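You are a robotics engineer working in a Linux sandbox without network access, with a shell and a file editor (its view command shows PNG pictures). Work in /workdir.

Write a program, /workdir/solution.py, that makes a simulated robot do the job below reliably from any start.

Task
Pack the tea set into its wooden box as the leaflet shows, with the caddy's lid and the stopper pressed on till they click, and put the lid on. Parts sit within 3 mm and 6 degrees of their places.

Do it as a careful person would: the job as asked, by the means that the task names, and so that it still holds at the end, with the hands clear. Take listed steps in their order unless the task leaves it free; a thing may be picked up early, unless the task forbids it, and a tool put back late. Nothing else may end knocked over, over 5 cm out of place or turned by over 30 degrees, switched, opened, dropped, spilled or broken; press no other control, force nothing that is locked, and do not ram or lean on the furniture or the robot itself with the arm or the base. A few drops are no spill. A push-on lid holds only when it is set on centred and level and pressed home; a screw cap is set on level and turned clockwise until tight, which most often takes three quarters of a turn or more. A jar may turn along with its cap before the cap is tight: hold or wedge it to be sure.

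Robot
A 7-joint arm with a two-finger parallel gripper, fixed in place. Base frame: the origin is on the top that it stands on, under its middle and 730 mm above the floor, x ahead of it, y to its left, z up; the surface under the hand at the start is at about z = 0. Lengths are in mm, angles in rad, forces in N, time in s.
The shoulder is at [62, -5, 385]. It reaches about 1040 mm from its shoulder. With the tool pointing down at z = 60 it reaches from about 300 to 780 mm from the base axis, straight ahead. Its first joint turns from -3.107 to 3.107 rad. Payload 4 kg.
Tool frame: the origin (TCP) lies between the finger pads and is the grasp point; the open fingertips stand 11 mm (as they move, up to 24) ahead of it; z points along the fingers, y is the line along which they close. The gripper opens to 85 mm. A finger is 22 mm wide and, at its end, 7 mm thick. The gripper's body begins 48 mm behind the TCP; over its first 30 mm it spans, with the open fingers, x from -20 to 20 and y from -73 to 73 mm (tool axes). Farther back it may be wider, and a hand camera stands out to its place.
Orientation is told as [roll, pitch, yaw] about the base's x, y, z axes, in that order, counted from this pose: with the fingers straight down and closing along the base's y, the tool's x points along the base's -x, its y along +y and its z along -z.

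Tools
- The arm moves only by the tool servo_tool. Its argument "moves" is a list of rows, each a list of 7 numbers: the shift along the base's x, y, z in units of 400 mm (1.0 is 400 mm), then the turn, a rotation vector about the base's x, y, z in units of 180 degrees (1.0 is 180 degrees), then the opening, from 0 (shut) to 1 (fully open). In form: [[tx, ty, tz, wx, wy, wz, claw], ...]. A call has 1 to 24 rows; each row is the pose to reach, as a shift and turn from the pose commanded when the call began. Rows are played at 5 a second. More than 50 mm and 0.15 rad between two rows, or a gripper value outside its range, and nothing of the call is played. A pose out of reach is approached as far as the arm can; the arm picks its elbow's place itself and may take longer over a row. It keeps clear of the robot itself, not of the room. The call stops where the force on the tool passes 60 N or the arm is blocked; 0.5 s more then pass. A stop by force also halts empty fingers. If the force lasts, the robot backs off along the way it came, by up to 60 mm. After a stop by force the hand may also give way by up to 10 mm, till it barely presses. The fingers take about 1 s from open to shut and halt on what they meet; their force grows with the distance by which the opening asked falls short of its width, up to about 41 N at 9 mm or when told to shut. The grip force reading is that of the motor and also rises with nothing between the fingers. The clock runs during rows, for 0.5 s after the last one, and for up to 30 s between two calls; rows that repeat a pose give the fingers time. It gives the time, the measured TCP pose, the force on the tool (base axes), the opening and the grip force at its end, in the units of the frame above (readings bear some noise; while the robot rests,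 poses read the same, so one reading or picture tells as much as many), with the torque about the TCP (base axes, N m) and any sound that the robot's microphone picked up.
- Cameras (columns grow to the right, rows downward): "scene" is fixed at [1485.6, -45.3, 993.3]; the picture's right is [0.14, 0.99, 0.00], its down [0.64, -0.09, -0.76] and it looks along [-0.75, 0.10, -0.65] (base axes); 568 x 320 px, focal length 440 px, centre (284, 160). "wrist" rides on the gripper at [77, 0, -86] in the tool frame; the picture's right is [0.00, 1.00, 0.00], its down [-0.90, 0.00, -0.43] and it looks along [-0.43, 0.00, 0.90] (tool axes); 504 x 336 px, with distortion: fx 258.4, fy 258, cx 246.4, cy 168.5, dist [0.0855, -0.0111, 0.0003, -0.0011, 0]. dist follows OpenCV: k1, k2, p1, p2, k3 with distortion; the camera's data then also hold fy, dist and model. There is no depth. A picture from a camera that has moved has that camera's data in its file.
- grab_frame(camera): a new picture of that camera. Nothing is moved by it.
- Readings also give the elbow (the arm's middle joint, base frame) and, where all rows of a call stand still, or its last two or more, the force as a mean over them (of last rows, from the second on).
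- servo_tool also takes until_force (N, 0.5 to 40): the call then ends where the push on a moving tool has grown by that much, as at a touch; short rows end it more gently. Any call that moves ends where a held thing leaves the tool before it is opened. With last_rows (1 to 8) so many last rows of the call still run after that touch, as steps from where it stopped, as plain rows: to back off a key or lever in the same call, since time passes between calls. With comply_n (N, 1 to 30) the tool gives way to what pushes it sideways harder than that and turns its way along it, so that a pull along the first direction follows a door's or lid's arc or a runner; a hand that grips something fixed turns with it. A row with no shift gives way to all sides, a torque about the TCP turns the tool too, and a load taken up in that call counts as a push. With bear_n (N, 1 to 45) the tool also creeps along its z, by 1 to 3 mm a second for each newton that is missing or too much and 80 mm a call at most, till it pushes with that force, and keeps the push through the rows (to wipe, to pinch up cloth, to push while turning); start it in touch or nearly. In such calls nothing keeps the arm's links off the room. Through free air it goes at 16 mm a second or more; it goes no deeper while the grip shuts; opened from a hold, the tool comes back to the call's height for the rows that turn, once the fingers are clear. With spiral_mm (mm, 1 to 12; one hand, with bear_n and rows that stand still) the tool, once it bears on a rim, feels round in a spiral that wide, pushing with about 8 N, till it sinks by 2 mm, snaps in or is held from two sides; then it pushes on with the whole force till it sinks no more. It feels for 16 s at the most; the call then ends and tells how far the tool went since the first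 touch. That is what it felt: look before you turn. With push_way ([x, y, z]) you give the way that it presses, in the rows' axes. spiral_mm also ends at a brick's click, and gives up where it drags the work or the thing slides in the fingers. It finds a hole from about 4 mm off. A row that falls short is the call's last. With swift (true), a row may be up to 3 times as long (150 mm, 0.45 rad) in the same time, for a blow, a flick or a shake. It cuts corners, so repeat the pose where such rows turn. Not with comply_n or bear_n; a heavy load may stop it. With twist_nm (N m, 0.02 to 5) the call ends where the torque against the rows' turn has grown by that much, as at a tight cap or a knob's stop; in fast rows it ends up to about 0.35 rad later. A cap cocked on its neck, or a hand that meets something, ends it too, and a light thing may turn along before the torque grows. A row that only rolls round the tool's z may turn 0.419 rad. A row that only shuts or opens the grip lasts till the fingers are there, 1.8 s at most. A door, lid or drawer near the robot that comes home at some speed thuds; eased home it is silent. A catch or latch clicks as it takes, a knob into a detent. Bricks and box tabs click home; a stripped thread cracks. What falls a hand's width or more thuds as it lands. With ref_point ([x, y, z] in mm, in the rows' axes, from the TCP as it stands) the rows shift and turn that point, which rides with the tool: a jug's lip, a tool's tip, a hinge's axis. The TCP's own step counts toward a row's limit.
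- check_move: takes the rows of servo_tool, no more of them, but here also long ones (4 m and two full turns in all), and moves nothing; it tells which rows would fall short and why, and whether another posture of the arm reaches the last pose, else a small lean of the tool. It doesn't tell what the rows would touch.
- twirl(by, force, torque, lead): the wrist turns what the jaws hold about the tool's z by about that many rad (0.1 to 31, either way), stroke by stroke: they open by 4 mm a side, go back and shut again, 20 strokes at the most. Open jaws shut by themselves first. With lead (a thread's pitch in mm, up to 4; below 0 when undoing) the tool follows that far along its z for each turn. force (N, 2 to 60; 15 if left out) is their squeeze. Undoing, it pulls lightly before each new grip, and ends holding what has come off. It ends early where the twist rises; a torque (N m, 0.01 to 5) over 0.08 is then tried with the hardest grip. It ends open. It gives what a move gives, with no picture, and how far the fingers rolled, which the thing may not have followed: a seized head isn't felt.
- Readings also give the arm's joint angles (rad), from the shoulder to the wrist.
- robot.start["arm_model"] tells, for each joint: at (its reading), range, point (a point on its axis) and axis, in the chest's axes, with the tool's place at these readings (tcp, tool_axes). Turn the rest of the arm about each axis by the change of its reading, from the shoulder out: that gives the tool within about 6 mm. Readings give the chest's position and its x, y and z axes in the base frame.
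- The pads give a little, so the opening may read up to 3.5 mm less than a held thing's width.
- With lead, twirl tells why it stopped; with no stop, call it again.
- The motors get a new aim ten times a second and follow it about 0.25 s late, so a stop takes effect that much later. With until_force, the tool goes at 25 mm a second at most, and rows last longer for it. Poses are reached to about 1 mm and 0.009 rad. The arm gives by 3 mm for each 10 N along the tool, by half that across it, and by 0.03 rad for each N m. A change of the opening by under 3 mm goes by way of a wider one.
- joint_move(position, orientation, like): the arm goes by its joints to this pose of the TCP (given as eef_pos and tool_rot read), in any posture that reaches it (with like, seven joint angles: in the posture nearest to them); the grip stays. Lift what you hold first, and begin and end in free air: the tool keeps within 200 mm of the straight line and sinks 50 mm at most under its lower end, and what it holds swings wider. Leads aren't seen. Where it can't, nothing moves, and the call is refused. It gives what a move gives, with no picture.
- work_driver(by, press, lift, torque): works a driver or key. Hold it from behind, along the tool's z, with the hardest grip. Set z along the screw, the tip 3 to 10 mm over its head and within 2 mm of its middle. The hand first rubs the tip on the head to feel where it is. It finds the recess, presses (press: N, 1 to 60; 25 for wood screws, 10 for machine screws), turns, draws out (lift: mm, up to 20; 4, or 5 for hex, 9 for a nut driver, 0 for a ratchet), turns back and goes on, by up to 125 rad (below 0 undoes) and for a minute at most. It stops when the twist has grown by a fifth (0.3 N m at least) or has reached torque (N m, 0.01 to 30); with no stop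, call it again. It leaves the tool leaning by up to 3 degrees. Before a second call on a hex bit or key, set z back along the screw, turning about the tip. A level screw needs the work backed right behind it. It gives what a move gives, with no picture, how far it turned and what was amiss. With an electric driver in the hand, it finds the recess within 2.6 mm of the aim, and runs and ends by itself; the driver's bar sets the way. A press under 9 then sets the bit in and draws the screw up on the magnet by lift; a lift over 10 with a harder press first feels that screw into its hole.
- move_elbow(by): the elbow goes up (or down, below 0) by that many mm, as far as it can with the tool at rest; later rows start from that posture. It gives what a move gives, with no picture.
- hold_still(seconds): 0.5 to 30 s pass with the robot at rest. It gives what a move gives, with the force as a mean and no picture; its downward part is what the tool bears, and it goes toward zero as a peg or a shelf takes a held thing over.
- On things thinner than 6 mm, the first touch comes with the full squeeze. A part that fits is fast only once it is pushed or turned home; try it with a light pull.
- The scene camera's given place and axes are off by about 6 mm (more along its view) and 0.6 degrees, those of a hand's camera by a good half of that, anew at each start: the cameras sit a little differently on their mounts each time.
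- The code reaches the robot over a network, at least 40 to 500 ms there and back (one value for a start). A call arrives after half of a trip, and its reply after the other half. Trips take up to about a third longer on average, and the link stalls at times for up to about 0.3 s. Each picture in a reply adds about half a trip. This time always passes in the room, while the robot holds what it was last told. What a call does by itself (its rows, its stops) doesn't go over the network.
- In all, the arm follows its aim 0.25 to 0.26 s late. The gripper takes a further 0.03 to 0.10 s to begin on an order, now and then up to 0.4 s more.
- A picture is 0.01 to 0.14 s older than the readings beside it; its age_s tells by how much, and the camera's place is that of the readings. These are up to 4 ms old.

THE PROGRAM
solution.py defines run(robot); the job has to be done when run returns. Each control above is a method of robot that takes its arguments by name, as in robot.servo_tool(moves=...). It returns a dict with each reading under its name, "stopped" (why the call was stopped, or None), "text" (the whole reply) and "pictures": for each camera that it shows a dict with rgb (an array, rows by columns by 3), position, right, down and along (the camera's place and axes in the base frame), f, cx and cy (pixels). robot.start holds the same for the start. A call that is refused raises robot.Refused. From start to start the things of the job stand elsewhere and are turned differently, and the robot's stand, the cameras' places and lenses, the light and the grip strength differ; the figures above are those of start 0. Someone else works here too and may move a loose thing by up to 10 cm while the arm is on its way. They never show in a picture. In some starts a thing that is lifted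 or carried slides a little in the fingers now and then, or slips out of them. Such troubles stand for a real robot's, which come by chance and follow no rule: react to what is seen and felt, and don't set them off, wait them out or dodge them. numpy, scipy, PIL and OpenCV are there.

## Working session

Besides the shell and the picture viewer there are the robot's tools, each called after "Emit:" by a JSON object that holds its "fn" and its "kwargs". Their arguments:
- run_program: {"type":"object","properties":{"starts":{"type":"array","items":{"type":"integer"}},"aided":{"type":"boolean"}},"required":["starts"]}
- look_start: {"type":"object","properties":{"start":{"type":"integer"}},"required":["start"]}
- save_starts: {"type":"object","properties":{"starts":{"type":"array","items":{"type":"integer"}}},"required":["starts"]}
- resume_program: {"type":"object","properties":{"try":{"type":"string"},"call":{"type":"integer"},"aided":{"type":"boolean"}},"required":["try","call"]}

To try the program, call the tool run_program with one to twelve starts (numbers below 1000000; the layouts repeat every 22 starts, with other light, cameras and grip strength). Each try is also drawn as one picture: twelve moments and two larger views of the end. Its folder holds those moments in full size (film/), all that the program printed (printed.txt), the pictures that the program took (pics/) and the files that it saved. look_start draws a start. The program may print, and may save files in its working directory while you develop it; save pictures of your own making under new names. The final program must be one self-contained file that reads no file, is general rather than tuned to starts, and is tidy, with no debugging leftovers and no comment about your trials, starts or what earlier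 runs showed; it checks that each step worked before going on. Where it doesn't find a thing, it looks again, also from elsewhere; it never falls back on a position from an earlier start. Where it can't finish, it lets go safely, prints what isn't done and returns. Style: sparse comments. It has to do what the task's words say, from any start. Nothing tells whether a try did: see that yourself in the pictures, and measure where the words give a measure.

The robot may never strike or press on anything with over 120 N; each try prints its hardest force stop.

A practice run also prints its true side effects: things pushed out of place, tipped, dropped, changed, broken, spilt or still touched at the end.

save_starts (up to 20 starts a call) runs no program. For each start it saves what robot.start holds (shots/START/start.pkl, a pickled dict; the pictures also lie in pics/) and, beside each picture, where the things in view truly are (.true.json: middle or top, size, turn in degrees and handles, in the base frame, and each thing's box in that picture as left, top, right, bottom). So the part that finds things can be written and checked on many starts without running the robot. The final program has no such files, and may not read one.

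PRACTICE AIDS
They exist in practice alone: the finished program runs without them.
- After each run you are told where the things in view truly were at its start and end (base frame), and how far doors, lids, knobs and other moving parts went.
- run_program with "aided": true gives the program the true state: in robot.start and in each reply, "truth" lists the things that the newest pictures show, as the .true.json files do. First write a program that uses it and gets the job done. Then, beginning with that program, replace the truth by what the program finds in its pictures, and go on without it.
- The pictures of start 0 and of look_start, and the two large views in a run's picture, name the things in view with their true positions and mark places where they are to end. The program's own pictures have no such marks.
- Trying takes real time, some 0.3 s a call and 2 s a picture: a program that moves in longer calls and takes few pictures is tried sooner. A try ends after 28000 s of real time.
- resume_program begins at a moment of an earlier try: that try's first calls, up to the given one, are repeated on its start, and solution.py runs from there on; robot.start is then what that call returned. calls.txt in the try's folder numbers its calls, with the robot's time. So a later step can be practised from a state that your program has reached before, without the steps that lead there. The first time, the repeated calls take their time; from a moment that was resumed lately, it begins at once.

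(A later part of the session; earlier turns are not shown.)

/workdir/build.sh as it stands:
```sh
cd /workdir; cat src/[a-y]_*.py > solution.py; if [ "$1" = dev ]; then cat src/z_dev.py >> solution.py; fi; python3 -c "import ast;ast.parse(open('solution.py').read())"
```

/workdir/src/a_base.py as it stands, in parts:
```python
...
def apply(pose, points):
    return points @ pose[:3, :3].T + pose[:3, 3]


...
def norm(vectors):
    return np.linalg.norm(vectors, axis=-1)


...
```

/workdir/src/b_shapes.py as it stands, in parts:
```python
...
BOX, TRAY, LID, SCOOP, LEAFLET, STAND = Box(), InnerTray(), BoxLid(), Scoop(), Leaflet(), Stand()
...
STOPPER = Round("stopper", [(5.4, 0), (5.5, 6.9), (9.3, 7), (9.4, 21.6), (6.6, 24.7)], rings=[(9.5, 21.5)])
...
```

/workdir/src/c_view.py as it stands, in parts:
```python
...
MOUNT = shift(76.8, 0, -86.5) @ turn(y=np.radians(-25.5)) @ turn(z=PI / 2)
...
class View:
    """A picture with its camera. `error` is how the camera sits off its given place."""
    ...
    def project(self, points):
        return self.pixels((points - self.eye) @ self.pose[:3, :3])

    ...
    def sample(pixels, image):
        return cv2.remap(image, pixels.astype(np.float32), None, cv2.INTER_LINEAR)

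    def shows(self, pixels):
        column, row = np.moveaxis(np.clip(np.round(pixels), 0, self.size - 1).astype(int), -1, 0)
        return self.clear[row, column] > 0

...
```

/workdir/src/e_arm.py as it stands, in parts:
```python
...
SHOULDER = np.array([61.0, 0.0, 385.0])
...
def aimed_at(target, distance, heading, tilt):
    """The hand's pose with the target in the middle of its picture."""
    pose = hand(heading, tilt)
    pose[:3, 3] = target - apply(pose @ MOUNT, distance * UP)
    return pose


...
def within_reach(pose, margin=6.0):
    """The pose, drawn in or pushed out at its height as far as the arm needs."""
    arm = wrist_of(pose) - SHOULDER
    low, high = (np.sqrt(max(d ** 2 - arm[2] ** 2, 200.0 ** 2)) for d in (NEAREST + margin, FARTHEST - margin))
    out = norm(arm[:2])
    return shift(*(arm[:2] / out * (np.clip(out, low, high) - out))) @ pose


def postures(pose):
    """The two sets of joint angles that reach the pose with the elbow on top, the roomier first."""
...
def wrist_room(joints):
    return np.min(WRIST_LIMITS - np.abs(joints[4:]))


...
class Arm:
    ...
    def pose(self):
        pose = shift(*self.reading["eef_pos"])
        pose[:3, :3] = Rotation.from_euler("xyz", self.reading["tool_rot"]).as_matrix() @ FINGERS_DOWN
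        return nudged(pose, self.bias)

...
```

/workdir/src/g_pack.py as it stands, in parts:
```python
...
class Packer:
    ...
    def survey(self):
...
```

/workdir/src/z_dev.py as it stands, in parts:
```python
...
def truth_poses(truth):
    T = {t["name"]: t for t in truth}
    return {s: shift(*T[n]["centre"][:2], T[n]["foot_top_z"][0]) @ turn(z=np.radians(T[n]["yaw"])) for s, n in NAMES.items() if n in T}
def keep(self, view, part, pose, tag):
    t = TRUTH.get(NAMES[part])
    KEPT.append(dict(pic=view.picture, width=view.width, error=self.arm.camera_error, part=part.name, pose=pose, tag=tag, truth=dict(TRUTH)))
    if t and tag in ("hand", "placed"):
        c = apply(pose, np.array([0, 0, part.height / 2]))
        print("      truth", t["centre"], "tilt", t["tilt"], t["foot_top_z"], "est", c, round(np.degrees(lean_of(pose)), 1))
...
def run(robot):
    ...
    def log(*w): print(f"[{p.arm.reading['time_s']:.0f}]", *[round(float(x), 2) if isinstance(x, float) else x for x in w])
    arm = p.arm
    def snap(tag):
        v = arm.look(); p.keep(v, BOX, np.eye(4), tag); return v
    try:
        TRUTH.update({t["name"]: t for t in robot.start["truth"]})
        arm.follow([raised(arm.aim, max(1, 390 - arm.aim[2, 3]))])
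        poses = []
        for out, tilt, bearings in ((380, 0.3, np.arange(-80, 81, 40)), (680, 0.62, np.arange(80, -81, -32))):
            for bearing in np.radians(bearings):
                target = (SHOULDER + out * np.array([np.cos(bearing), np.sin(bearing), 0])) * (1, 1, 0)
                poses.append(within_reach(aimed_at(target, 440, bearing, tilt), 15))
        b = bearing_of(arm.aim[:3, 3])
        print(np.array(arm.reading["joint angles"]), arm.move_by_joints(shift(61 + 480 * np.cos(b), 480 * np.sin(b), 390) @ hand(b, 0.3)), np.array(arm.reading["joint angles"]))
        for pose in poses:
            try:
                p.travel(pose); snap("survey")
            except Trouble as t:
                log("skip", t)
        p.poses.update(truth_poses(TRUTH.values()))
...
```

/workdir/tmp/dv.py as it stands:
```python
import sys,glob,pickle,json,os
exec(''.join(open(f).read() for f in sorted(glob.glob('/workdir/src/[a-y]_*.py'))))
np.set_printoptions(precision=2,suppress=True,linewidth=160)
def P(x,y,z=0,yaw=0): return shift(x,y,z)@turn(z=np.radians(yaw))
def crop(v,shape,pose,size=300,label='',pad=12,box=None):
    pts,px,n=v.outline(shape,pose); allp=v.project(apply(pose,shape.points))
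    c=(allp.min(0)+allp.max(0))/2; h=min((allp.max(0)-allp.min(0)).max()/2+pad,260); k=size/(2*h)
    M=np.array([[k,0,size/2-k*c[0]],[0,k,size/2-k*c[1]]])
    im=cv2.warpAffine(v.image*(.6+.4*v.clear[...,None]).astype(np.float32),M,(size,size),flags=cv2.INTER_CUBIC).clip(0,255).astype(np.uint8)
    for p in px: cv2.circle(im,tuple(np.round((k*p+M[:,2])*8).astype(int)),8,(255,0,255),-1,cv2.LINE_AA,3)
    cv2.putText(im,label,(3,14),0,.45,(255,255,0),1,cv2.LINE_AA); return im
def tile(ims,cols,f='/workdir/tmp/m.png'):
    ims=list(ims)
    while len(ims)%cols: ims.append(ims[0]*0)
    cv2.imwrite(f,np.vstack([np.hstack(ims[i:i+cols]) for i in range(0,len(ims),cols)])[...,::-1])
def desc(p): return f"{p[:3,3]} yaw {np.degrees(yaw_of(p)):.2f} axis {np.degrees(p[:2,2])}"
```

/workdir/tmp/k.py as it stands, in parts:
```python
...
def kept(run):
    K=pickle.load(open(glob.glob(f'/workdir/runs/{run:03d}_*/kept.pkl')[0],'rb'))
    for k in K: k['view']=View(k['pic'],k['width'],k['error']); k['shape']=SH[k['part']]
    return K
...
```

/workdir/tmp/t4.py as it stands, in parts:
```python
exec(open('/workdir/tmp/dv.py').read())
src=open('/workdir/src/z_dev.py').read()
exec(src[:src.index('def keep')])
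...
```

Emit:
{"fn": "run_program", "kwargs": {"starts": [0,1,3,4,6,9,10,14,15,13,17], "aided": true}}

```text
start 0: the program ran to its end; ended at 79 s after 56 calls; force stops 0; side effects: none; picture: runs/016_start0/film.png
truly, at the start (base frame, mm): wooden tea set box middle [388.0, 100.0, 67.0], turned -60.0 degrees; black lacquer caddy middle [578.0, -80.0, 25.0], turned 135.0 degrees; blue and white napkin tube middle [607.0, 173.0, 26.0], turned -136.0 degrees; pale inner tray middle [275.0, 420.0, 17.0], turned 130.0 degrees; green sweets gourd middle [696.0, -45.0, 36.0], turned -116.0 degrees; brown whisk tube middle [734.0, -238.0, 29.0], turned -55.0 degrees; travel tea bowl middle [656.0, -136.0, 35.0], turned 135.0 degrees; small bamboo whisk middle [767.0, -9.0, 47.0], turned -46.0 degrees; bamboo tea scoop middle [539.0, -161.0, 17.0], turned 135.0 degrees; wooden box lid middle [131.0, 298.0, 21.0], turned 130.0 degrees; yellow incense case middle [501.0, 291.0, 9.0], turned -38.0 degrees; black caddy lid middle [682.0, 62.0, 14.0], turned 75.0 degrees; straw stopper middle [772.0, 76.0, 13.0], turned 152.0 degrees; red utensil tray middle [631.0, -69.0, 7.0], turned 135.0 degrees; tea set leaflet middle [334.0, -286.0, 133.0], turned 126.0 degrees
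truly, at the end (base frame, mm): wooden tea set box middle [388.0, 100.0, 67.0], turned -60.0 degrees; black lacquer caddy middle [578.0, -80.0, 25.0], turned 135.0 degrees; blue and white napkin tube middle [607.0, 173.0, 26.0], turned -136.0 degrees; pale inner tray middle [275.0, 420.0, 17.0], turned 130.0 degrees; green sweets gourd middle [696.0, -45.0, 36.0], turned -116.0 degrees; brown whisk tube middle [734.0, -238.0, 29.0], turned -55.0 degrees; travel tea bowl middle [656.0, -136.0, 35.0], turned 135.0 degrees; small bamboo whisk middle [767.0, -9.0, 47.0], turned -46.0 degrees; bamboo tea scoop middle [539.0, -161.0, 17.0], turned 135.0 degrees; wooden box lid middle [131.0, 298.0, 21.0], turned 130.0 degrees; yellow incense case middle [501.0, 291.0, 9.0], turned -38.0 degrees; black caddy lid middle [682.0, 62.0, 14.0], turned 75.0 degrees; straw stopper middle [772.0, 76.0, 13.0], turned 152.0 degrees; tea set leaflet middle [334.0, -286.0, 133.0], turned 126.0 degrees; red utensil tray middle [631.0, -69.0, 7.0], turned 135.0 degrees
[ 0.39  0.52  0.83  1.36 -0.38  1.42 -2.71] True [-0.09  0.23  0.02  1.7  -0.    0.92  0.  ]
[70] route refused

start 1: the program ran to its end; ended at 96 s after 57 calls; force stops 0; side effects: none; picture: runs/016_start1/film.png
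truly, at the start (base frame, mm): wooden tea set box middle [392.0, 115.0, 67.0], turned 130.0 degrees; black lacquer caddy middle [613.0, -44.0, 25.0], turned 135.0 degrees; blue and white napkin tube middle [758.0, 161.0, 26.0], turned -131.0 degrees; pale inner tray middle [295.0, 454.0, 17.0], turned 132.0 degrees; green sweets gourd middle [485.0, 361.0, 32.0], turned 39.0 degrees; brown whisk tube middle [631.0, 86.0, 33.0], turned 110.0 degrees; travel tea bowl middle [831.0, -102.0, 33.0], turned -141.0 degrees; small bamboo whisk middle [692.0, -67.0, 47.0], turned 65.0 degrees; bamboo tea scoop middle [574.0, -126.0, 17.0], turned 135.0 degrees; wooden box lid middle [156.0, 328.0, 21.0], turned 132.0 degrees; yellow incense case middle [574.0, 183.0, 9.0], turned 124.0 degrees; black caddy lid middle [563.0, 5.0, 14.0], turned 135.0 degrees; straw stopper middle [701.0, 132.0, 13.0], turned 141.0 degrees; red lid tray middle [221.0, 387.0, 7.0], turned 132.0 degrees
truly, at the end (base frame, mm): wooden tea set box middle [392.0, 115.0, 67.0], turned 130.0 degrees; black lacquer caddy middle [613.0, -44.0, 25.0], turned 135.0 degrees; blue and white napkin tube middle [758.0, 161.0, 26.0], turned -131.0 degrees; pale inner tray middle [295.0, 454.0, 17.0], turned 132.0 degrees; green sweets gourd middle [485.0, 361.0, 32.0], turned 39.0 degrees; brown whisk tube middle [631.0, 86.0, 33.0], turned 110.0 degrees; travel tea bowl middle [831.0, -102.0, 33.0], turned -141.0 degrees; small bamboo whisk middle [692.0, -67.0, 47.0], turned 65.0 degrees; bamboo tea scoop middle [574.0, -126.0, 17.0], turned 135.0 degrees; wooden box lid middle [156.0, 328.0, 21.0], turned 132.0 degrees; yellow incense case middle [574.0, 183.0, 9.0], turned 124.0 degrees; black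 caddy lid middle [563.0, 5.0, 14.0], turned 135.0 degrees; straw stopper middle [701.0, 132.0, 13.0], turned 141.0 degrees; tea set leaflet middle [380.0, -245.0, 133.0], turned 143.0 degrees; red utensil tray middle [666.0, -34.0, 7.0], turned 135.0 degrees
[ 0.22  0.45 -0.5   1.39  0.21  1.36  2.42] True [ 0.52  0.23 -0.03  1.7   0.01  0.92  0.  ]
[85] route refused

start 3: the program ran to its end; ended at 85 s after 59 calls; force stops 0; side effects: none; picture: runs/016_start3/film.png
truly, at the start (base frame, mm): wooden tea set box middle [298.0, 160.0, 67.0], turned 139.0 degrees; black lacquer caddy middle [589.0, 78.0, 25.0], turned 21.0 degrees; blue and white napkin tube middle [740.0, 91.0, 26.0], turned 75.0 degrees; pale inner tray middle [188.0, 515.0, 17.0], turned 131.0 degrees; green sweets gourd middle [498.0, 209.0, 32.0], turned -41.0 degrees; brown whisk tube middle [726.0, 2.0, 33.0], turned -161.0 degrees; travel tea bowl middle [592.0, -82.0, 35.0], turned 136.0 degrees; small bamboo whisk middle [522.0, 30.0, 47.0], turned 108.0 degrees; bamboo tea scoop middle [476.0, -108.0, 17.0], turned 136.0 degrees; wooden box lid middle [47.0, 390.0, 21.0], turned 131.0 degrees; yellow incense case middle [452.0, 280.0, 9.0], turned -106.0 degrees; black caddy lid middle [441.0, 4.0, 14.0], turned -63.0 degrees; straw stopper middle [383.0, -43.0, 13.0], turned 41.0 degrees; red utensil tray middle [566.0, -15.0, 7.0], turned 136.0 degrees
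truly, at the end (base frame, mm): wooden tea set box middle [298.0, 160.0, 67.0], turned 139.0 degrees; black lacquer caddy middle [589.0, 78.0, 25.0], turned 21.0 degrees; blue and white napkin tube middle [740.0, 91.0, 26.0], turned 75.0 degrees; pale inner tray middle [188.0, 515.0, 17.0], turned 131.0 degrees; green sweets gourd middle [498.0, 209.0, 32.0], turned -41.0 degrees; brown whisk tube middle [726.0, 2.0, 33.0], turned -161.0 degrees; travel tea bowl middle [592.0, -82.0, 35.0], turned 136.0 degrees; small bamboo whisk middle [522.0, 30.0, 47.0], turned 108.0 degrees; bamboo tea scoop middle [476.0, -108.0, 17.0], turned 136.0 degrees; wooden box lid middle [47.0, 390.0, 21.0], turned 131.0 degrees; yellow incense case middle [452.0, 280.0, 9.0], turned -106.0 degrees; black caddy lid middle [441.0, 4.0, 14.0], turned -63.0 degrees; straw stopper middle [383.0, -43.0, 13.0], turned 41.0 degrees; tea set leaflet middle [271.0, -221.0, 133.0], turned 138.0 degrees; red utensil tray middle [566.0, -15.0, 7.0], turned 136.0 degrees
[-0.05  0.55 -0.75  1.31  0.37  1.42  2.47] True [ 0.33  0.23 -0.06  1.69  0.02  0.92 -0.01]

start 4: the program ran to its end; ended at 83 s after 56 calls; force stops 0; side effects: none; picture: runs/016_start4/film.png
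truly, at the start (base frame, mm): wooden tea set box middle [421.0, 68.0, 67.0], turned 125.0 degrees; black lacquer caddy middle [592.0, 140.0, 21.0], turned 130.0 degrees; blue and white napkin tube middle [919.0, -149.0, 26.0], turned -59.0 degrees; pale inner tray middle [349.0, 422.0, 17.0], turned 134.0 degrees; green sweets gourd middle [777.0, 32.0, 36.0], turned -147.0 degrees; brown whisk tube middle [667.0, 201.0, 29.0], turned 115.0 degrees; travel tea bowl middle [726.0, -136.0, 35.0], turned 135.0 degrees; small bamboo whisk middle [686.0, 68.0, 47.0], turned 130.0 degrees; bamboo tea scoop middle [610.0, -162.0, 17.0], turned 135.0 degrees; wooden box lid middle [215.0, 290.0, 21.0], turned 134.0 degrees; yellow incense case middle [661.0, 9.0, 13.0], turned -175.0 degrees; black caddy lid middle [570.0, 235.0, 10.0], turned 79.0 degrees; straw stopper middle [911.0, -13.0, 13.0], turned 43.0 degrees; red lid tray middle [277.0, 352.0, 7.0], turned 134.0 degrees
truly, at the end (base frame, mm): wooden tea set box middle [421.0, 68.0, 67.0], turned 125.0 degrees; black lacquer caddy middle [592.0, 140.0, 21.0], turned 130.0 degrees; blue and white napkin tube middle [919.0, -149.0, 26.0], turned -59.0 degrees; pale inner tray middle [349.0, 422.0, 17.0], turned 134.0 degrees; green sweets gourd middle [777.0, 32.0, 36.0], turned -147.0 degrees; brown whisk tube middle [667.0, 201.0, 29.0], turned 115.0 degrees; travel tea bowl middle [726.0, -136.0, 35.0], turned 135.0 degrees; small bamboo whisk middle [686.0, 68.0, 47.0], turned 130.0 degrees; bamboo tea scoop middle [610.0, -162.0, 17.0], turned 135.0 degrees; wooden box lid middle [215.0, 290.0, 21.0], turned 134.0 degrees; yellow incense case middle [661.0, 9.0, 13.0], turned -175.0 degrees; black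 caddy lid middle [570.0, 235.0, 10.0], turned 79.0 degrees; straw stopper middle [911.0, -13.0, 13.0], turned 43.0 degrees; tea set leaflet middle [389.0, -267.0, 133.0], turned 134.0 degrees; red utensil tray middle [701.0, -69.0, 7.0], turned 135.0 degrees
[-0.32  0.36 -0.88  1.62  0.28  1.3   2.54] True [ 0.31  0.23 -0.02  1.7   0.01  0.92 -0.  ]

start 6: the program ran to its end; ended at 80 s after 56 calls; force stops 0; side effects: none; picture: runs/016_start6/film.png
truly, at the start (base frame, mm): wooden tea set box middle [435.0, 264.0, 67.0], turned -119.0 degrees; black lacquer caddy middle [583.0, 104.0, 25.0], turned -178.0 degrees; blue and white napkin tube middle [761.0, 136.0, 26.0], turned 112.0 degrees; pale inner tray middle [238.0, 514.0, 17.0], turned 135.0 degrees; green sweets gourd middle [792.0, -45.0, 32.0], turned -143.0 degrees; brown whisk tube middle [695.0, -156.0, 29.0], turned 75.0 degrees; travel tea bowl middle [620.0, -30.0, 35.0], turned 135.0 degrees; small bamboo whisk middle [655.0, 62.0, 47.0], turned 135.0 degrees; bamboo tea scoop middle [504.0, -55.0, 17.0], turned 135.0 degrees; wooden box lid middle [105.0, 381.0, 21.0], turned 135.0 degrees; yellow incense case middle [706.0, 105.0, 13.0], turned -75.0 degrees; black caddy lid middle [200.0, 139.0, 10.0], turned 168.0 degrees; straw stopper middle [511.0, 45.0, 17.0], turned 77.0 degrees; red utensil tray middle [595.0, 37.0, 7.0], turned 135.0 degrees
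truly, at the end (base frame, mm): wooden tea set box middle [435.0, 264.0, 67.0], turned -119.0 degrees; black lacquer caddy middle [583.0, 104.0, 25.0], turned -178.0 degrees; blue and white napkin tube middle [761.0, 136.0, 26.0], turned 112.0 degrees; pale inner tray middle [238.0, 514.0, 17.0], turned 135.0 degrees; green sweets gourd middle [792.0, -45.0, 32.0], turned -143.0 degrees; brown whisk tube middle [695.0, -156.0, 29.0], turned 75.0 degrees; travel tea bowl middle [620.0, -30.0, 35.0], turned 135.0 degrees; small bamboo whisk middle [655.0, 62.0, 47.0], turned 135.0 degrees; bamboo tea scoop middle [504.0, -55.0, 17.0], turned 135.0 degrees; wooden box lid middle [105.0, 381.0, 21.0], turned 135.0 degrees; yellow incense case middle [706.0, 105.0, 13.0], turned -75.0 degrees; black caddy lid middle [200.0, 139.0, 10.0], turned 168.0 degrees; straw stopper middle [511.0, 45.0, 17.0], turned 77.0 degrees; tea set leaflet middle [337.0, -205.0, 133.0], turned 134.0 degrees; red utensil tray middle [595.0, 37.0, 7.0], turned 135.0 degrees
[ 0.22  0.49 -0.48  1.32  0.23  1.38  2.45] True [ 0.52  0.23  0.01  1.7  -0.    0.92  0.01]

start 9: the program ran to its end; ended at 77 s after 57 calls; force stops 0; side effects: none; picture: runs/016_start9/film.png
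truly, at the start (base frame, mm): wooden tea set box middle [403.0, 106.0, 67.0], turned 132.0 degrees; black lacquer caddy middle [870.0, -64.0, 21.0], turned 124.0 degrees; blue and white napkin tube middle [752.0, 81.0, 30.0], turned 103.0 degrees; pale inner tray middle [311.0, 456.0, 17.0], turned 132.0 degrees; green sweets gourd middle [554.0, 183.0, 32.0], turned -99.0 degrees; brown whisk tube middle [794.0, -212.0, 29.0], turned 110.0 degrees; travel tea bowl middle [677.0, -88.0, 35.0], turned 46.0 degrees; small bamboo whisk middle [646.0, 219.0, 43.0], turned 157.0 degrees; bamboo tea scoop middle [575.0, -126.0, 17.0], turned 135.0 degrees; wooden box lid middle [172.0, 331.0, 21.0], turned 132.0 degrees; yellow incense case middle [638.0, 44.0, 13.0], turned 135.0 degrees; black caddy lid middle [561.0, 288.0, 10.0], turned 55.0 degrees; straw stopper middle [519.0, 349.0, 13.0], turned 46.0 degrees; red lid tray middle [237.0, 389.0, 7.0], turned 132.0 degrees
truly, at the end (base frame, mm): wooden tea set box middle [403.0, 106.0, 67.0], turned 132.0 degrees; black lacquer caddy middle [870.0, -64.0, 21.0], turned 124.0 degrees; blue and white napkin tube middle [752.0, 81.0, 30.0], turned 103.0 degrees; pale inner tray middle [311.0, 456.0, 17.0], turned 132.0 degrees; green sweets gourd middle [554.0, 183.0, 32.0], turned -99.0 degrees; brown whisk tube middle [794.0, -212.0, 29.0], turned 110.0 degrees; travel tea bowl middle [677.0, -88.0, 35.0], turned 46.0 degrees; small bamboo whisk middle [646.0, 219.0, 43.0], turned 157.0 degrees; bamboo tea scoop middle [575.0, -126.0, 17.0], turned 135.0 degrees; wooden box lid middle [172.0, 331.0, 21.0], turned 132.0 degrees; yellow incense case middle [638.0, 44.0, 13.0], turned 135.0 degrees; black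 caddy lid middle [561.0, 288.0, 10.0], turned 55.0 degrees; straw stopper middle [519.0, 349.0, 13.0], turned 46.0 degrees; tea set leaflet middle [396.0, -233.0, 133.0], turned 137.0 degrees; red utensil tray middle [666.0, -34.0, 7.0], turned 135.0 degrees
[ 1.18  0.55 -0.23  1.19  0.12  1.42  1.75] True [ 1.29  0.23 -0.02  1.7   0.01  0.92 -0.  ]
[68] route refused

start 10: the program ran to its end; ended at 103 s after 56 calls; force stops 0; side effects: none; picture: runs/016_start10/film.png
truly, at the start (base frame, mm): wooden tea set box middle [247.0, -143.0, 67.0], turned 84.0 degrees; black lacquer caddy middle [303.0, -397.0, 25.0], turned 23.0 degrees; blue and white napkin tube middle [520.0, -249.0, 26.0], turned -14.0 degrees; pale inner tray middle [432.0, 145.0, 17.0], turned 90.0 degrees; green sweets gourd middle [455.0, -632.0, 32.0], turned -98.0 degrees; brown whisk tube middle [456.0, -548.0, 33.0], turned 165.0 degrees; travel tea bowl middle [317.0, -510.0, 35.0], turned 90.0 degrees; small bamboo whisk middle [155.0, -324.0, 43.0], turned -135.0 degrees; bamboo tea scoop middle [217.0, -446.0, 17.0], turned 90.0 degrees; wooden box lid middle [244.0, 145.0, 21.0], turned 90.0 degrees; yellow incense case middle [452.0, -184.0, 9.0], turned -162.0 degrees; black caddy lid middle [297.0, -658.0, 10.0], turned 38.0 degrees; straw stopper middle [382.0, -37.0, 13.0], turned -39.0 degrees; red utensil tray middle [347.0, -445.0, 7.0], turned 90.0 degrees; tea set leaflet middle [-9.0, -377.0, 133.0], turned 90.0 degrees
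truly, at the end (base frame, mm): wooden tea set box middle [247.0, -143.0, 67.0], turned 84.0 degrees; black lacquer caddy middle [303.0, -397.0, 25.0], turned 23.0 degrees; blue and white napkin tube middle [520.0, -249.0, 26.0], turned -14.0 degrees; pale inner tray middle [432.0, 145.0, 17.0], turned 90.0 degrees; green sweets gourd middle [455.0, -632.0, 32.0], turned -98.0 degrees; brown whisk tube middle [456.0, -548.0, 33.0], turned 165.0 degrees; travel tea bowl middle [317.0, -510.0, 35.0], turned 90.0 degrees; small bamboo whisk middle [155.0, -324.0, 43.0], turned -135.0 degrees; bamboo tea scoop middle [217.0, -446.0, 17.0], turned 90.0 degrees; wooden box lid middle [244.0, 145.0, 21.0], turned 90.0 degrees; yellow incense case middle [452.0, -184.0, 9.0], turned -162.0 degrees; black caddy lid middle [297.0, -658.0, 10.0], turned 38.0 degrees; straw stopper middle [382.0, -37.0, 13.0], turned -39.0 degrees; tea set leaflet middle [-9.0, -377.0, 133.0], turned 90.0 degrees; red utensil tray middle [347.0, -445.0, 7.0], turned 90.0 degrees
[-1.02  0.36  0.07  1.46 -0.02  1.32 -2.05] True [-1.11  0.23 -0.05  1.7   0.02  0.92 -0.02]
[83] route refused

start 14: the program ran to its end; ended at 87 s after 56 calls; force stops 0; side effects: none; picture: runs/016_start14/film.png
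truly, at the start (base frame, mm): wooden tea set box middle [402.0, 217.0, 67.0], turned -136.0 degrees; black lacquer caddy middle [277.0, 69.0, 21.0], turned -129.0 degrees; blue and white napkin tube middle [782.0, -85.0, 26.0], turned 36.0 degrees; pale inner tray middle [276.0, 492.0, 17.0], turned 133.0 degrees; green sweets gourd middle [459.0, 401.0, 32.0], turned 24.0 degrees; brown whisk tube middle [715.0, 109.0, 33.0], turned 76.0 degrees; travel tea bowl middle [661.0, -78.0, 35.0], turned 137.0 degrees; small bamboo whisk middle [716.0, -7.0, 47.0], turned 166.0 degrees; bamboo tea scoop middle [545.0, -107.0, 17.0], turned 137.0 degrees; wooden box lid middle [137.0, 365.0, 21.0], turned 133.0 degrees; yellow incense case middle [612.0, 43.0, 13.0], turned 163.0 degrees; black caddy lid middle [509.0, 14.0, 14.0], turned 104.0 degrees; straw stopper middle [609.0, 229.0, 13.0], turned -121.0 degrees; red utensil tray middle [634.0, -12.0, 7.0], turned 137.0 degrees; tea set leaflet middle [320.0, -200.0, 133.0], turned 136.0 degrees
truly, at the end (base frame, mm): wooden tea set box middle [402.0, 217.0, 67.0], turned -136.0 degrees; black lacquer caddy middle [277.0, 69.0, 21.0], turned -129.0 degrees; blue and white napkin tube middle [782.0, -85.0, 26.0], turned 36.0 degrees; pale inner tray middle [276.0, 492.0, 17.0], turned 133.0 degrees; green sweets gourd middle [459.0, 401.0, 32.0], turned 24.0 degrees; brown whisk tube middle [715.0, 109.0, 33.0], turned 76.0 degrees; travel tea bowl middle [661.0, -78.0, 35.0], turned 137.0 degrees; small bamboo whisk middle [716.0, -7.0, 47.0], turned 166.0 degrees; bamboo tea scoop middle [545.0, -107.0, 17.0], turned 137.0 degrees; wooden box lid middle [137.0, 365.0, 21.0], turned 133.0 degrees; yellow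 incense case middle [612.0, 43.0, 13.0], turned 163.0 degrees; black caddy lid middle [509.0, 14.0, 14.0], turned 104.0 degrees; straw stopper middle [609.0, 229.0, 13.0], turned -121.0 degrees; tea set leaflet middle [320.0, -200.0, 133.0], turned 136.0 degrees; red utensil tray middle [634.0, -12.0, 7.0], turned 137.0 degrees
[-0.73  0.73 -1.34  1.4   0.71  1.55  2.59] True [-0.07  0.23 -0.02  1.7   0.01  0.92 -0.01]

start 15: the program ran to its end; ended at 66 s after 54 calls; force stops 0; side effects: none; picture: runs/016_start15/film.png
truly, at the start (base frame, mm): wooden tea set box middle [433.0, 79.0, 67.0], turned 135.0 degrees; black lacquer caddy middle [637.0, 225.0, 21.0], turned -174.0 degrees; blue and white napkin tube middle [616.0, -256.0, 26.0], turned 166.0 degrees; pale inner tray middle [337.0, 419.0, 17.0], turned 137.0 degrees; green sweets gourd middle [570.0, 138.0, 32.0], turned -147.0 degrees; brown whisk tube middle [876.0, -40.0, 33.0], turned 13.0 degrees; travel tea bowl middle [822.0, -218.0, 31.0], turned 154.0 degrees; small bamboo whisk middle [626.0, -113.0, 47.0], turned 137.0 degrees; bamboo tea scoop middle [610.0, -162.0, 17.0], turned 135.0 degrees; wooden box lid middle [210.0, 281.0, 21.0], turned 137.0 degrees; yellow incense case middle [530.0, 204.0, 9.0], turned -13.0 degrees; black caddy lid middle [574.0, -48.0, 14.0], turned 60.0 degrees; straw stopper middle [648.0, 130.0, 13.0], turned 171.0 degrees; tea set leaflet middle [443.0, -305.0, 133.0], turned 130.0 degrees
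truly, at the end (base frame, mm): wooden tea set box middle [433.0, 79.0, 67.0], turned 135.0 degrees; black lacquer caddy middle [637.0, 225.0, 21.0], turned -174.0 degrees; blue and white napkin tube middle [616.0, -256.0, 26.0], turned 166.0 degrees; pale inner tray middle [337.0, 419.0, 17.0], turned 137.0 degrees; green sweets gourd middle [570.0, 138.0, 32.0], turned -147.0 degrees; brown whisk tube middle [876.0, -40.0, 33.0], turned 13.0 degrees; travel tea bowl middle [822.0, -218.0, 31.0], turned 154.0 degrees; small bamboo whisk middle [626.0, -113.0, 47.0], turned 137.0 degrees; bamboo tea scoop middle [610.0, -162.0, 17.0], turned 135.0 degrees; wooden box lid middle [210.0, 281.0, 21.0], turned 137.0 degrees; yellow incense case middle [530.0, 204.0, 9.0], turned -13.0 degrees; black caddy lid middle [574.0, -48.0, 14.0], turned 60.0 degrees; straw stopper middle [648.0, 130.0, 13.0], turned 171.0 degrees; tea set leaflet middle [443.0, -305.0, 133.0], turned 130.0 degrees; red utensil tray middle [701.0, -69.0, 7.0], turned 135.0 degrees
[ 2.22 -0.73  1.5   1.66  0.72  1.54  2.38] True [ 0.04  0.23  0.03  1.7  -0.01  0.91  0.01]

start 13: the program ran to its end; ended at 87 s after 54 calls; force stops 0; side effects: none; picture: runs/016_start13/film.png
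truly, at the start (base frame, mm): wooden tea set box middle [403.0, 51.0, 67.0], turned 136.0 degrees; black lacquer caddy middle [648.0, 188.0, 21.0], turned 39.0 degrees; blue and white napkin tube middle [568.0, 68.0, 26.0], turned 80.0 degrees; pale inner tray middle [334.0, 434.0, 17.0], turned 132.0 degrees; green sweets gourd middle [543.0, 176.0, 32.0], turned 55.0 degrees; brown whisk tube middle [916.0, -11.0, 29.0], turned -76.0 degrees; travel tea bowl middle [711.0, -125.0, 35.0], turned -26.0 degrees; small bamboo whisk middle [687.0, -247.0, 47.0], turned 52.0 degrees; bamboo tea scoop middle [610.0, -161.0, 17.0], turned 135.0 degrees; wooden box lid middle [195.0, 307.0, 21.0], turned 132.0 degrees; yellow incense case middle [444.0, 271.0, 9.0], turned -8.0 degrees; black caddy lid middle [588.0, -48.0, 14.0], turned 57.0 degrees; straw stopper middle [865.0, -208.0, 13.0], turned 71.0 degrees; tea set leaflet middle [418.0, -298.0, 133.0], turned 140.0 degrees; red utensil tray middle [701.0, -69.0, 7.0], turned 135.0 degrees
truly, at the end (base frame, mm): wooden tea set box middle [403.0, 51.0, 67.0], turned 136.0 degrees; black lacquer caddy middle [648.0, 188.0, 21.0], turned 39.0 degrees; blue and white napkin tube middle [568.0, 68.0, 26.0], turned 80.0 degrees; pale inner tray middle [334.0, 434.0, 17.0], turned 132.0 degrees; green sweets gourd middle [543.0, 176.0, 32.0], turned 55.0 degrees; brown whisk tube middle [916.0, -11.0, 29.0], turned -76.0 degrees; travel tea bowl middle [757.0, -40.0, 35.0], turned -28.0 degrees; small bamboo whisk middle [687.0, -247.0, 47.0], turned 52.0 degrees; bamboo tea scoop middle [610.0, -161.0, 17.0], turned 135.0 degrees; wooden box lid middle [195.0, 307.0, 21.0], turned 132.0 degrees; yellow incense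 case middle [444.0, 271.0, 9.0], turned -8.0 degrees; black caddy lid middle [588.0, -48.0, 14.0], turned 57.0 degrees; tea set leaflet middle [418.0, -298.0, 133.0], turned 140.0 degrees; red utensil tray middle [701.0, -69.0, 7.0], turned 135.0 degrees
[ 0.14  0.51  0.83  1.37 -0.38  1.42 -2.46] True [-0.35  0.23  0.02  1.7  -0.01  0.91  0.01]

start 17: the program ran to its end; ended at 90 s after 56 calls; force stops 0; side effects: none; picture: runs/016_start17/film.png
truly, at the start (base frame, mm): wooden tea set box middle [420.0, 63.0, 67.0], turned 130.0 degrees; black lacquer caddy middle [648.0, -80.0, 25.0], turned 135.0 degrees; blue and white napkin tube middle [774.0, 123.0, 26.0], turned -2.0 degrees; pale inner tray middle [322.0, 453.0, 17.0], turned 138.0 degrees; green sweets gourd middle [676.0, 140.0, 32.0], turned 35.0 degrees; brown whisk tube middle [808.0, -264.0, 29.0], turned 119.0 degrees; travel tea bowl middle [907.0, -115.0, 31.0], turned -49.0 degrees; small bamboo whisk middle [590.0, 166.0, 43.0], turned -129.0 degrees; bamboo tea scoop middle [610.0, -161.0, 17.0], turned 135.0 degrees; wooden box lid middle [197.0, 314.0, 21.0], turned 138.0 degrees; yellow incense case middle [769.0, -2.0, 13.0], turned -21.0 degrees; black caddy lid middle [599.0, -30.0, 14.0], turned 135.0 degrees; straw stopper middle [701.0, -52.0, 17.0], turned 111.0 degrees; tea set leaflet middle [379.0, -242.0, 133.0], turned 130.0 degrees; red utensil tray middle [701.0, -69.0, 7.0], turned 135.0 degrees
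truly, at the end (base frame, mm): wooden tea set box middle [420.0, 63.0, 67.0], turned 130.0 degrees; black lacquer caddy middle [648.0, -80.0, 25.0], turned 135.0 degrees; blue and white napkin tube middle [774.0, 123.0, 26.0], turned -2.0 degrees; pale inner tray middle [322.0, 453.0, 17.0], turned 138.0 degrees; green sweets gourd middle [676.0, 140.0, 32.0], turned 35.0 degrees; brown whisk tube middle [808.0, -264.0, 29.0], turned 119.0 degrees; travel tea bowl middle [907.0, -115.0, 31.0], turned -49.0 degrees; small bamboo whisk middle [590.0, 166.0, 43.0], turned -129.0 degrees; bamboo tea scoop middle [610.0, -161.0, 17.0], turned 135.0 degrees; wooden box lid middle [197.0, 314.0, 21.0], turned 138.0 degrees; yellow incense case middle [769.0, -2.0, 13.0], turned -21.0 degrees; black caddy lid middle [599.0, -30.0, 14.0], turned 135.0 degrees; straw stopper middle [701.0, -52.0, 17.0], turned 111.0 degrees; tea set leaflet middle [379.0, -242.0, 133.0], turned 130.0 degrees; red utensil tray middle [701.0, -69.0, 7.0], turned 135.0 degrees
[ 0.09  0.5   0.74  1.36 -0.34  1.41 -2.49] True [-0.32  0.23  0.06  1.7  -0.02  0.92  0.02]
[79] route refused
```

```bash
cd /workdir
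cat > tmp/sv.py <<'E'
exec(open('/workdir/tmp/dv.py').read())
_src=open('/workdir/src/z_dev.py').read()
exec(_src[:_src.index('def keep')])
def load(d):
    K=pickle.load(open(f'/workdir/runs/{d}/kept.pkl','rb'))
    for k in K: k['view']=View(k['pic'],k['width'])
    return K
def dirs(pat='016'): return sorted([os.path.basename(os.path.dirname(f)) for f in glob.glob(f'/workdir/runs/{pat}_*/kept.pkl')],key=lambda d:int(d.split('start')[1]))
E
python3 - <<'E'
exec(open('/workdir/tmp/sv.py').read())
ims=[]
for d in dirs():
    K=load(d)
    k=[k for k in K if k['tag']=='leaflet'][0]
    L=truth_poses(k['truth'].values())[LEAFLET]
    u,v=np.meshgrid(np.linspace(-230,230,560),np.linspace(1.08,-.08,400))
    pts=np.stack([u,-96+151*v,1+262*v],-1)
    im=k['view'].sample(k['view'].project(apply(L,pts)),k['pic']['rgb'])
    cv2.putText(im,d,(3,14),0,.5,(255,0,0),1); ims.append(im)
tile(ims[:9],3)
E
```

```text
(no output)
```

View /workdir/tmp/m.png

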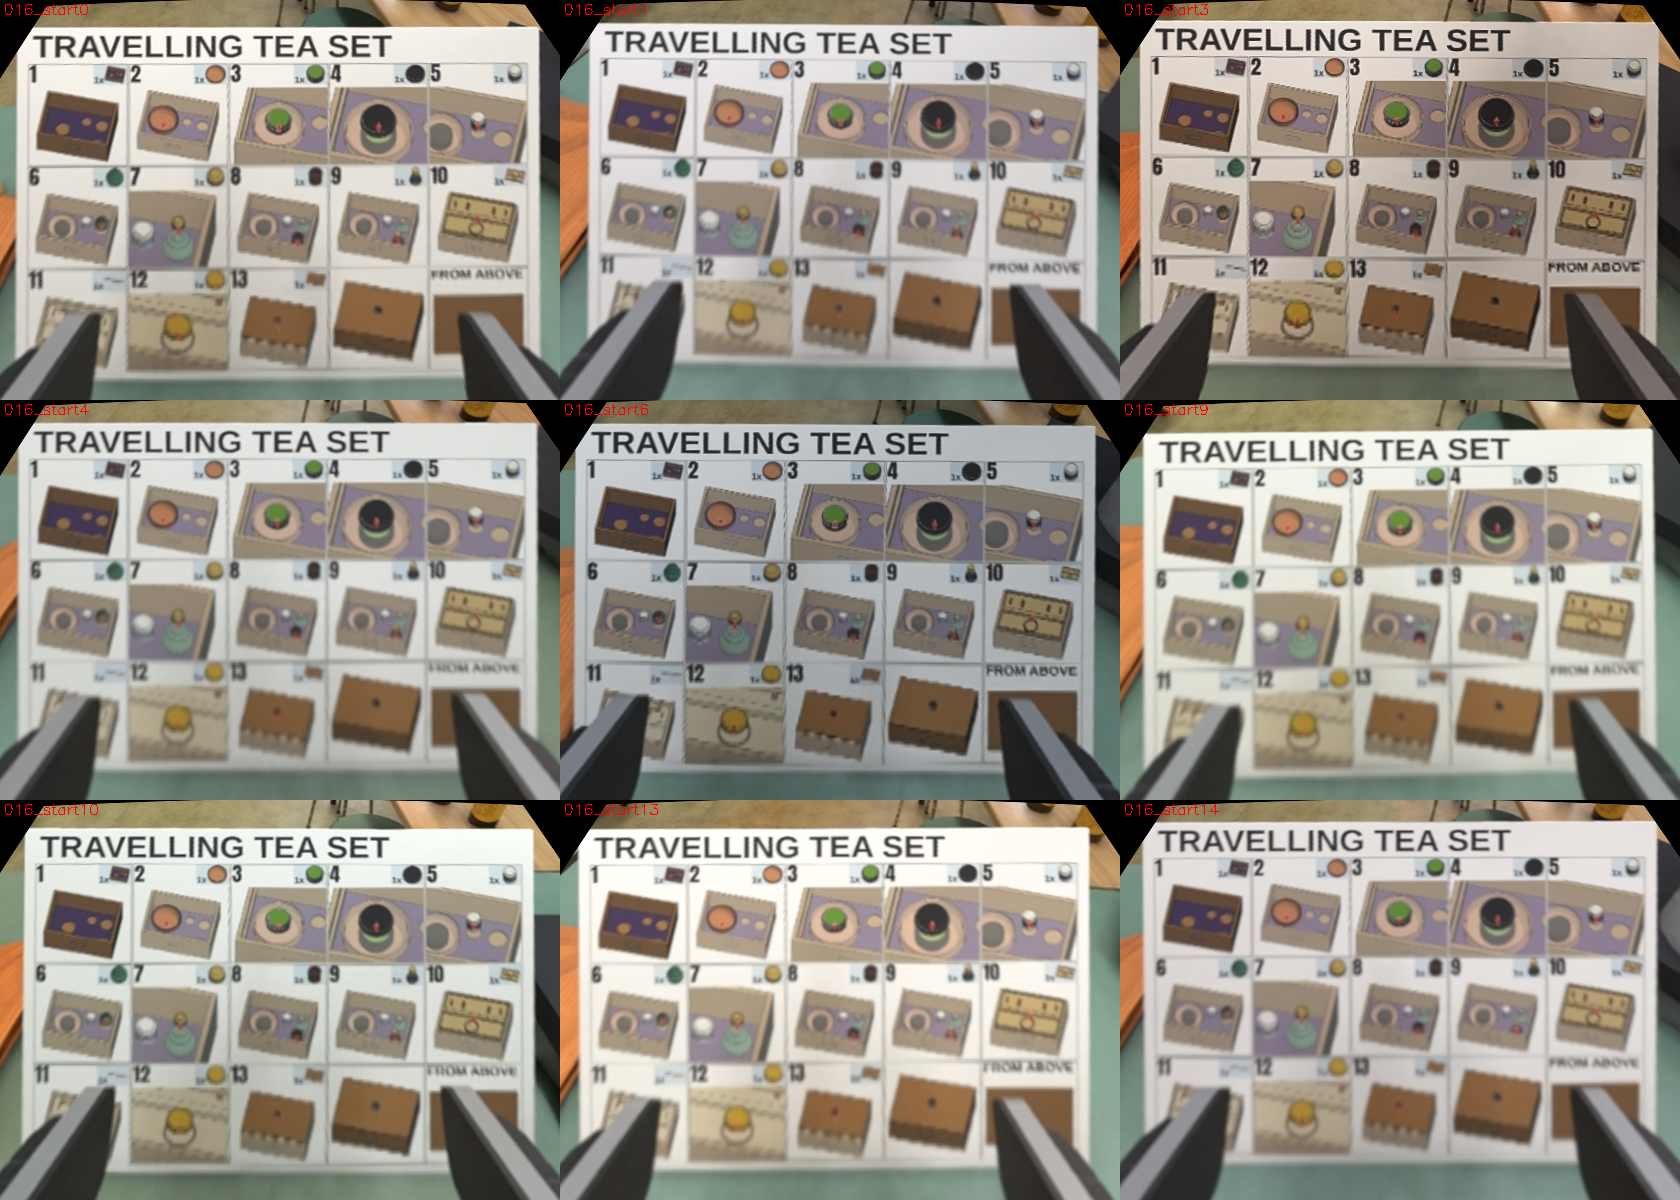

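```bash
cd /workdir && python3 - <<'E'
exec(open('/workdir/tmp/sv.py').read())
ims=[]
for d in ['016_start0','016_start6','016_start10','016_start17']:
    K=load(d)
    y,x=np.meshgrid(np.arange(800,-900,-2.),np.arange(1050,-250,-2.))
    pts=np.stack([x,y,0*x+10],-1)
    best=np.zeros(x.shape); im=np.zeros(x.shape+(3,),np.uint8)
    for k in K:
        if k['tag']!='survey': continue
        v=k['view']; px=v.project(pts); w=v.shows(px)/norm(pts-v.eye)
        s=v.sample(px,k['pic']['rgb']); m=w>best; im[m]=s[m]; best[m]=w[m]
    cv2.putText(im,d,(3,14),0,.5,(255,0,0),1); ims.append(im)
tile(ims,2)
E
```

```text
(no output)
```

View /workdir/tmp/m.png

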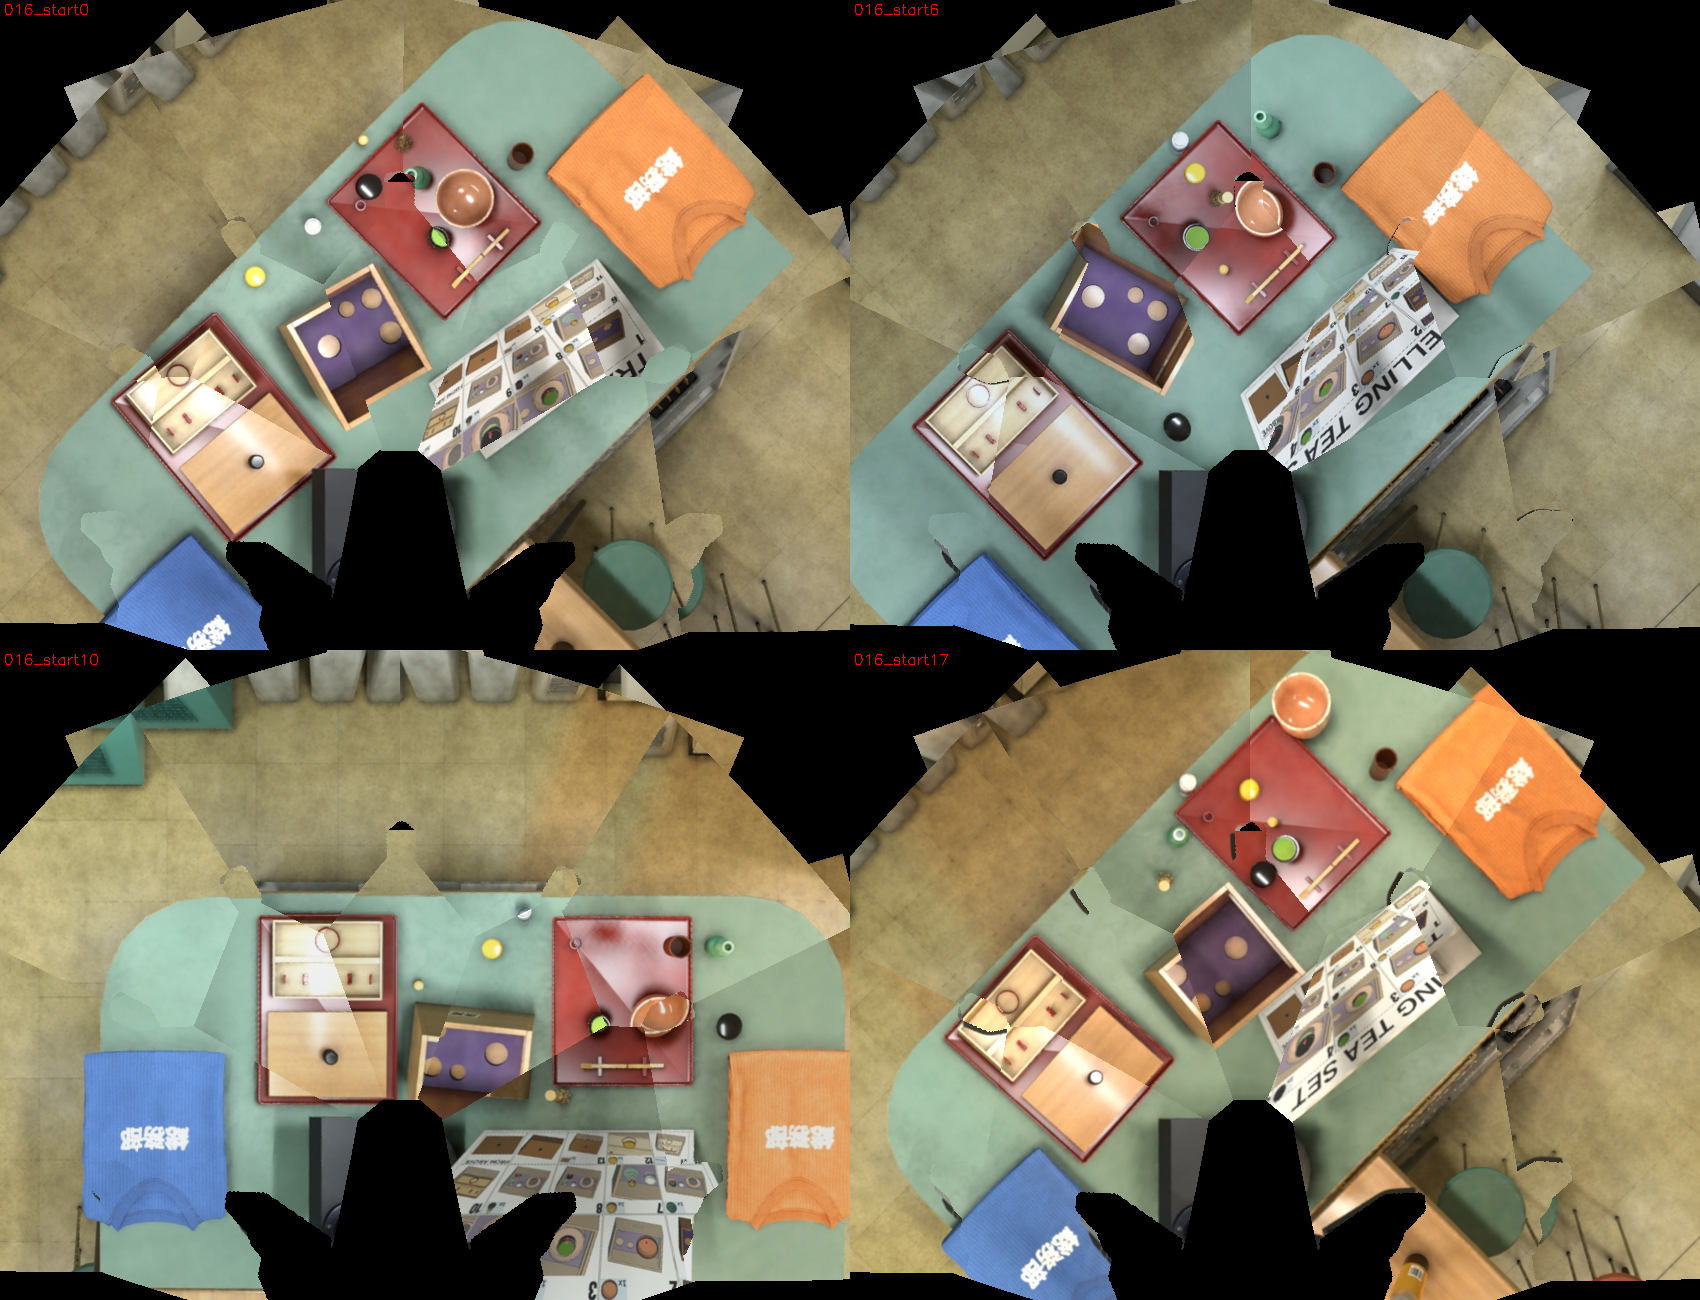

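```bash
cd /workdir && cat > tmp/cov.py <<'E'
exec(open('/workdir/tmp/sv.py').read())
pic=dict(load('016_start0')[0]['pic'])
def fake(pose,width):
    c=pose@MOUNT; p=dict(pic,position=c[:3,3],right=c[:3,0],down=c[:3,1],along=c[:3,2]); return View(p,width)
y,x=np.meshgrid(np.arange(1000,-1000,-5.),np.arange(1050,-350,-5.)); pts=np.stack([x,y,0*x+20],-1)
r=np.hypot(x-61,y); b=np.degrees(np.arctan2(y,x-61))
ims=[]
for width,rings in [(85,[(380,.3,440,np.arange(-80,81,40)),(680,.62,440,np.arange(80,-81,-32))]),
              (0,[(330,.3,460,np.arange(-80,81,32)),(660,.55,460,np.arange(80,-81,-20))]),
              (85,[(330,.3,460,np.arange(-80,81,32)),(660,.55,460,np.arange(80,-81,-20))]),
              (0,[(360,.35,480,np.arange(-80,81,32)),(640,.55,480,np.arange(80,-81,-20))])]:
    n=np.zeros(x.shape); mv=0; zs=[]
    for out,tilt,dist,bs in rings:
        for be in np.radians(bs):
            t=(SHOULDER+out*np.array([np.cos(be),np.sin(be),0]))*(1,1,0); p0=aimed_at(t,dist,be,tilt); p=within_reach(p0,15)
            v=fake(p,width); n+=v.shows(v.project(pts))&(norm(pts-v.eye)<720)
        zs.append((p[2,3].round(),norm(p[:3,3]-p0[:3,3]).round(),round(wrist_room(postures(p)[0]),2)))
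    m=(r>150)&(r<900)&(np.abs(b)<90)
    print(zs,[round(float((n[m]<=k).mean()),3) for k in (0,1,2,3)])
    im=cv2.applyColorMap((n*40).clip(0,255).astype(np.uint8),cv2.COLORMAP_TURBO)[...,::-1].copy(); im[np.abs(r-900)<3]=255; im[np.abs(r-150)<3]=255; ims.append(im)
tile(ims,2)
E
python3 tmp/cov.py
```

```text
[(np.float64(330.0), np.float64(0.0), np.float64(1.37)), (np.float64(318.0), np.float64(0.0), np.float64(1.78))] [0.0, 0.189, 0.66, 0.904]
[(np.float64(350.0), np.float64(0.0), np.float64(1.3)), (np.float64(344.0), np.float64(0.0), np.float64(1.57))] [0.034, 0.05, 0.212, 0.655]
[(np.float64(350.0), np.float64(0.0), np.float64(1.3)), (np.float64(344.0), np.float64(0.0), np.float64(1.57))] [0.0, 0.011, 0.207, 0.634]
[(np.float64(370.0), np.float64(0.0), np.float64(1.3)), (np.float64(363.0), np.float64(0.0), np.float64(1.54))] [0.047, 0.064, 0.18, 0.552]
```

View /workdir/tmp/m.png

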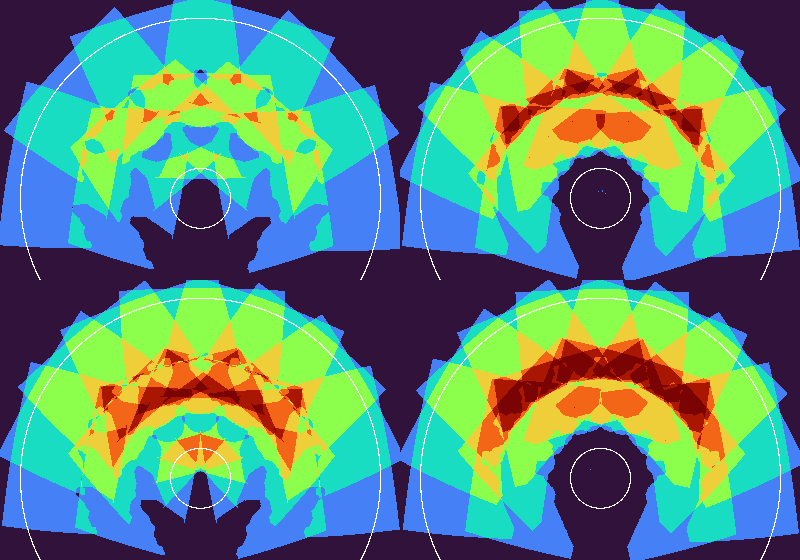

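```bash
cd /workdir && sed -i 's/((380, 0.3, np.arange(-80, 81, 40)), (680, 0.62, np.arange(80, -81, -32)))/((330, 0.3, np.arange(-80, 81, 32)), (660, 0.55, np.arange(80, -81, -20)))/; s/aimed_at(target, 440, bearing, tilt)/aimed_at(target, 460, bearing, tilt)/' src/z_dev.py && sh build.sh dev && python3 - <<'E'
exec(open('/workdir/tmp/sv.py').read())
ims=[]
for d in dirs():
    K=load(d)
    for k in K:
        if k['tag']=='stopper':
            T=truth_poses(k['truth'].values()); v=k['view']; c=v.project(apply(T[STOPPER],np.array([0,0,10.])))
            im=cv2.resize(cv2.getRectSubPix(k['pic']['rgb'],(70,70),tuple(map(float,c))),(210,210),interpolation=cv2.INTER_CUBIC)
            cv2.putText(im,d[9:],(3,14),0,.5,(255,255,0),1); ims.append(im)
tile(ims,8)
E
```

```text
(no output)
```

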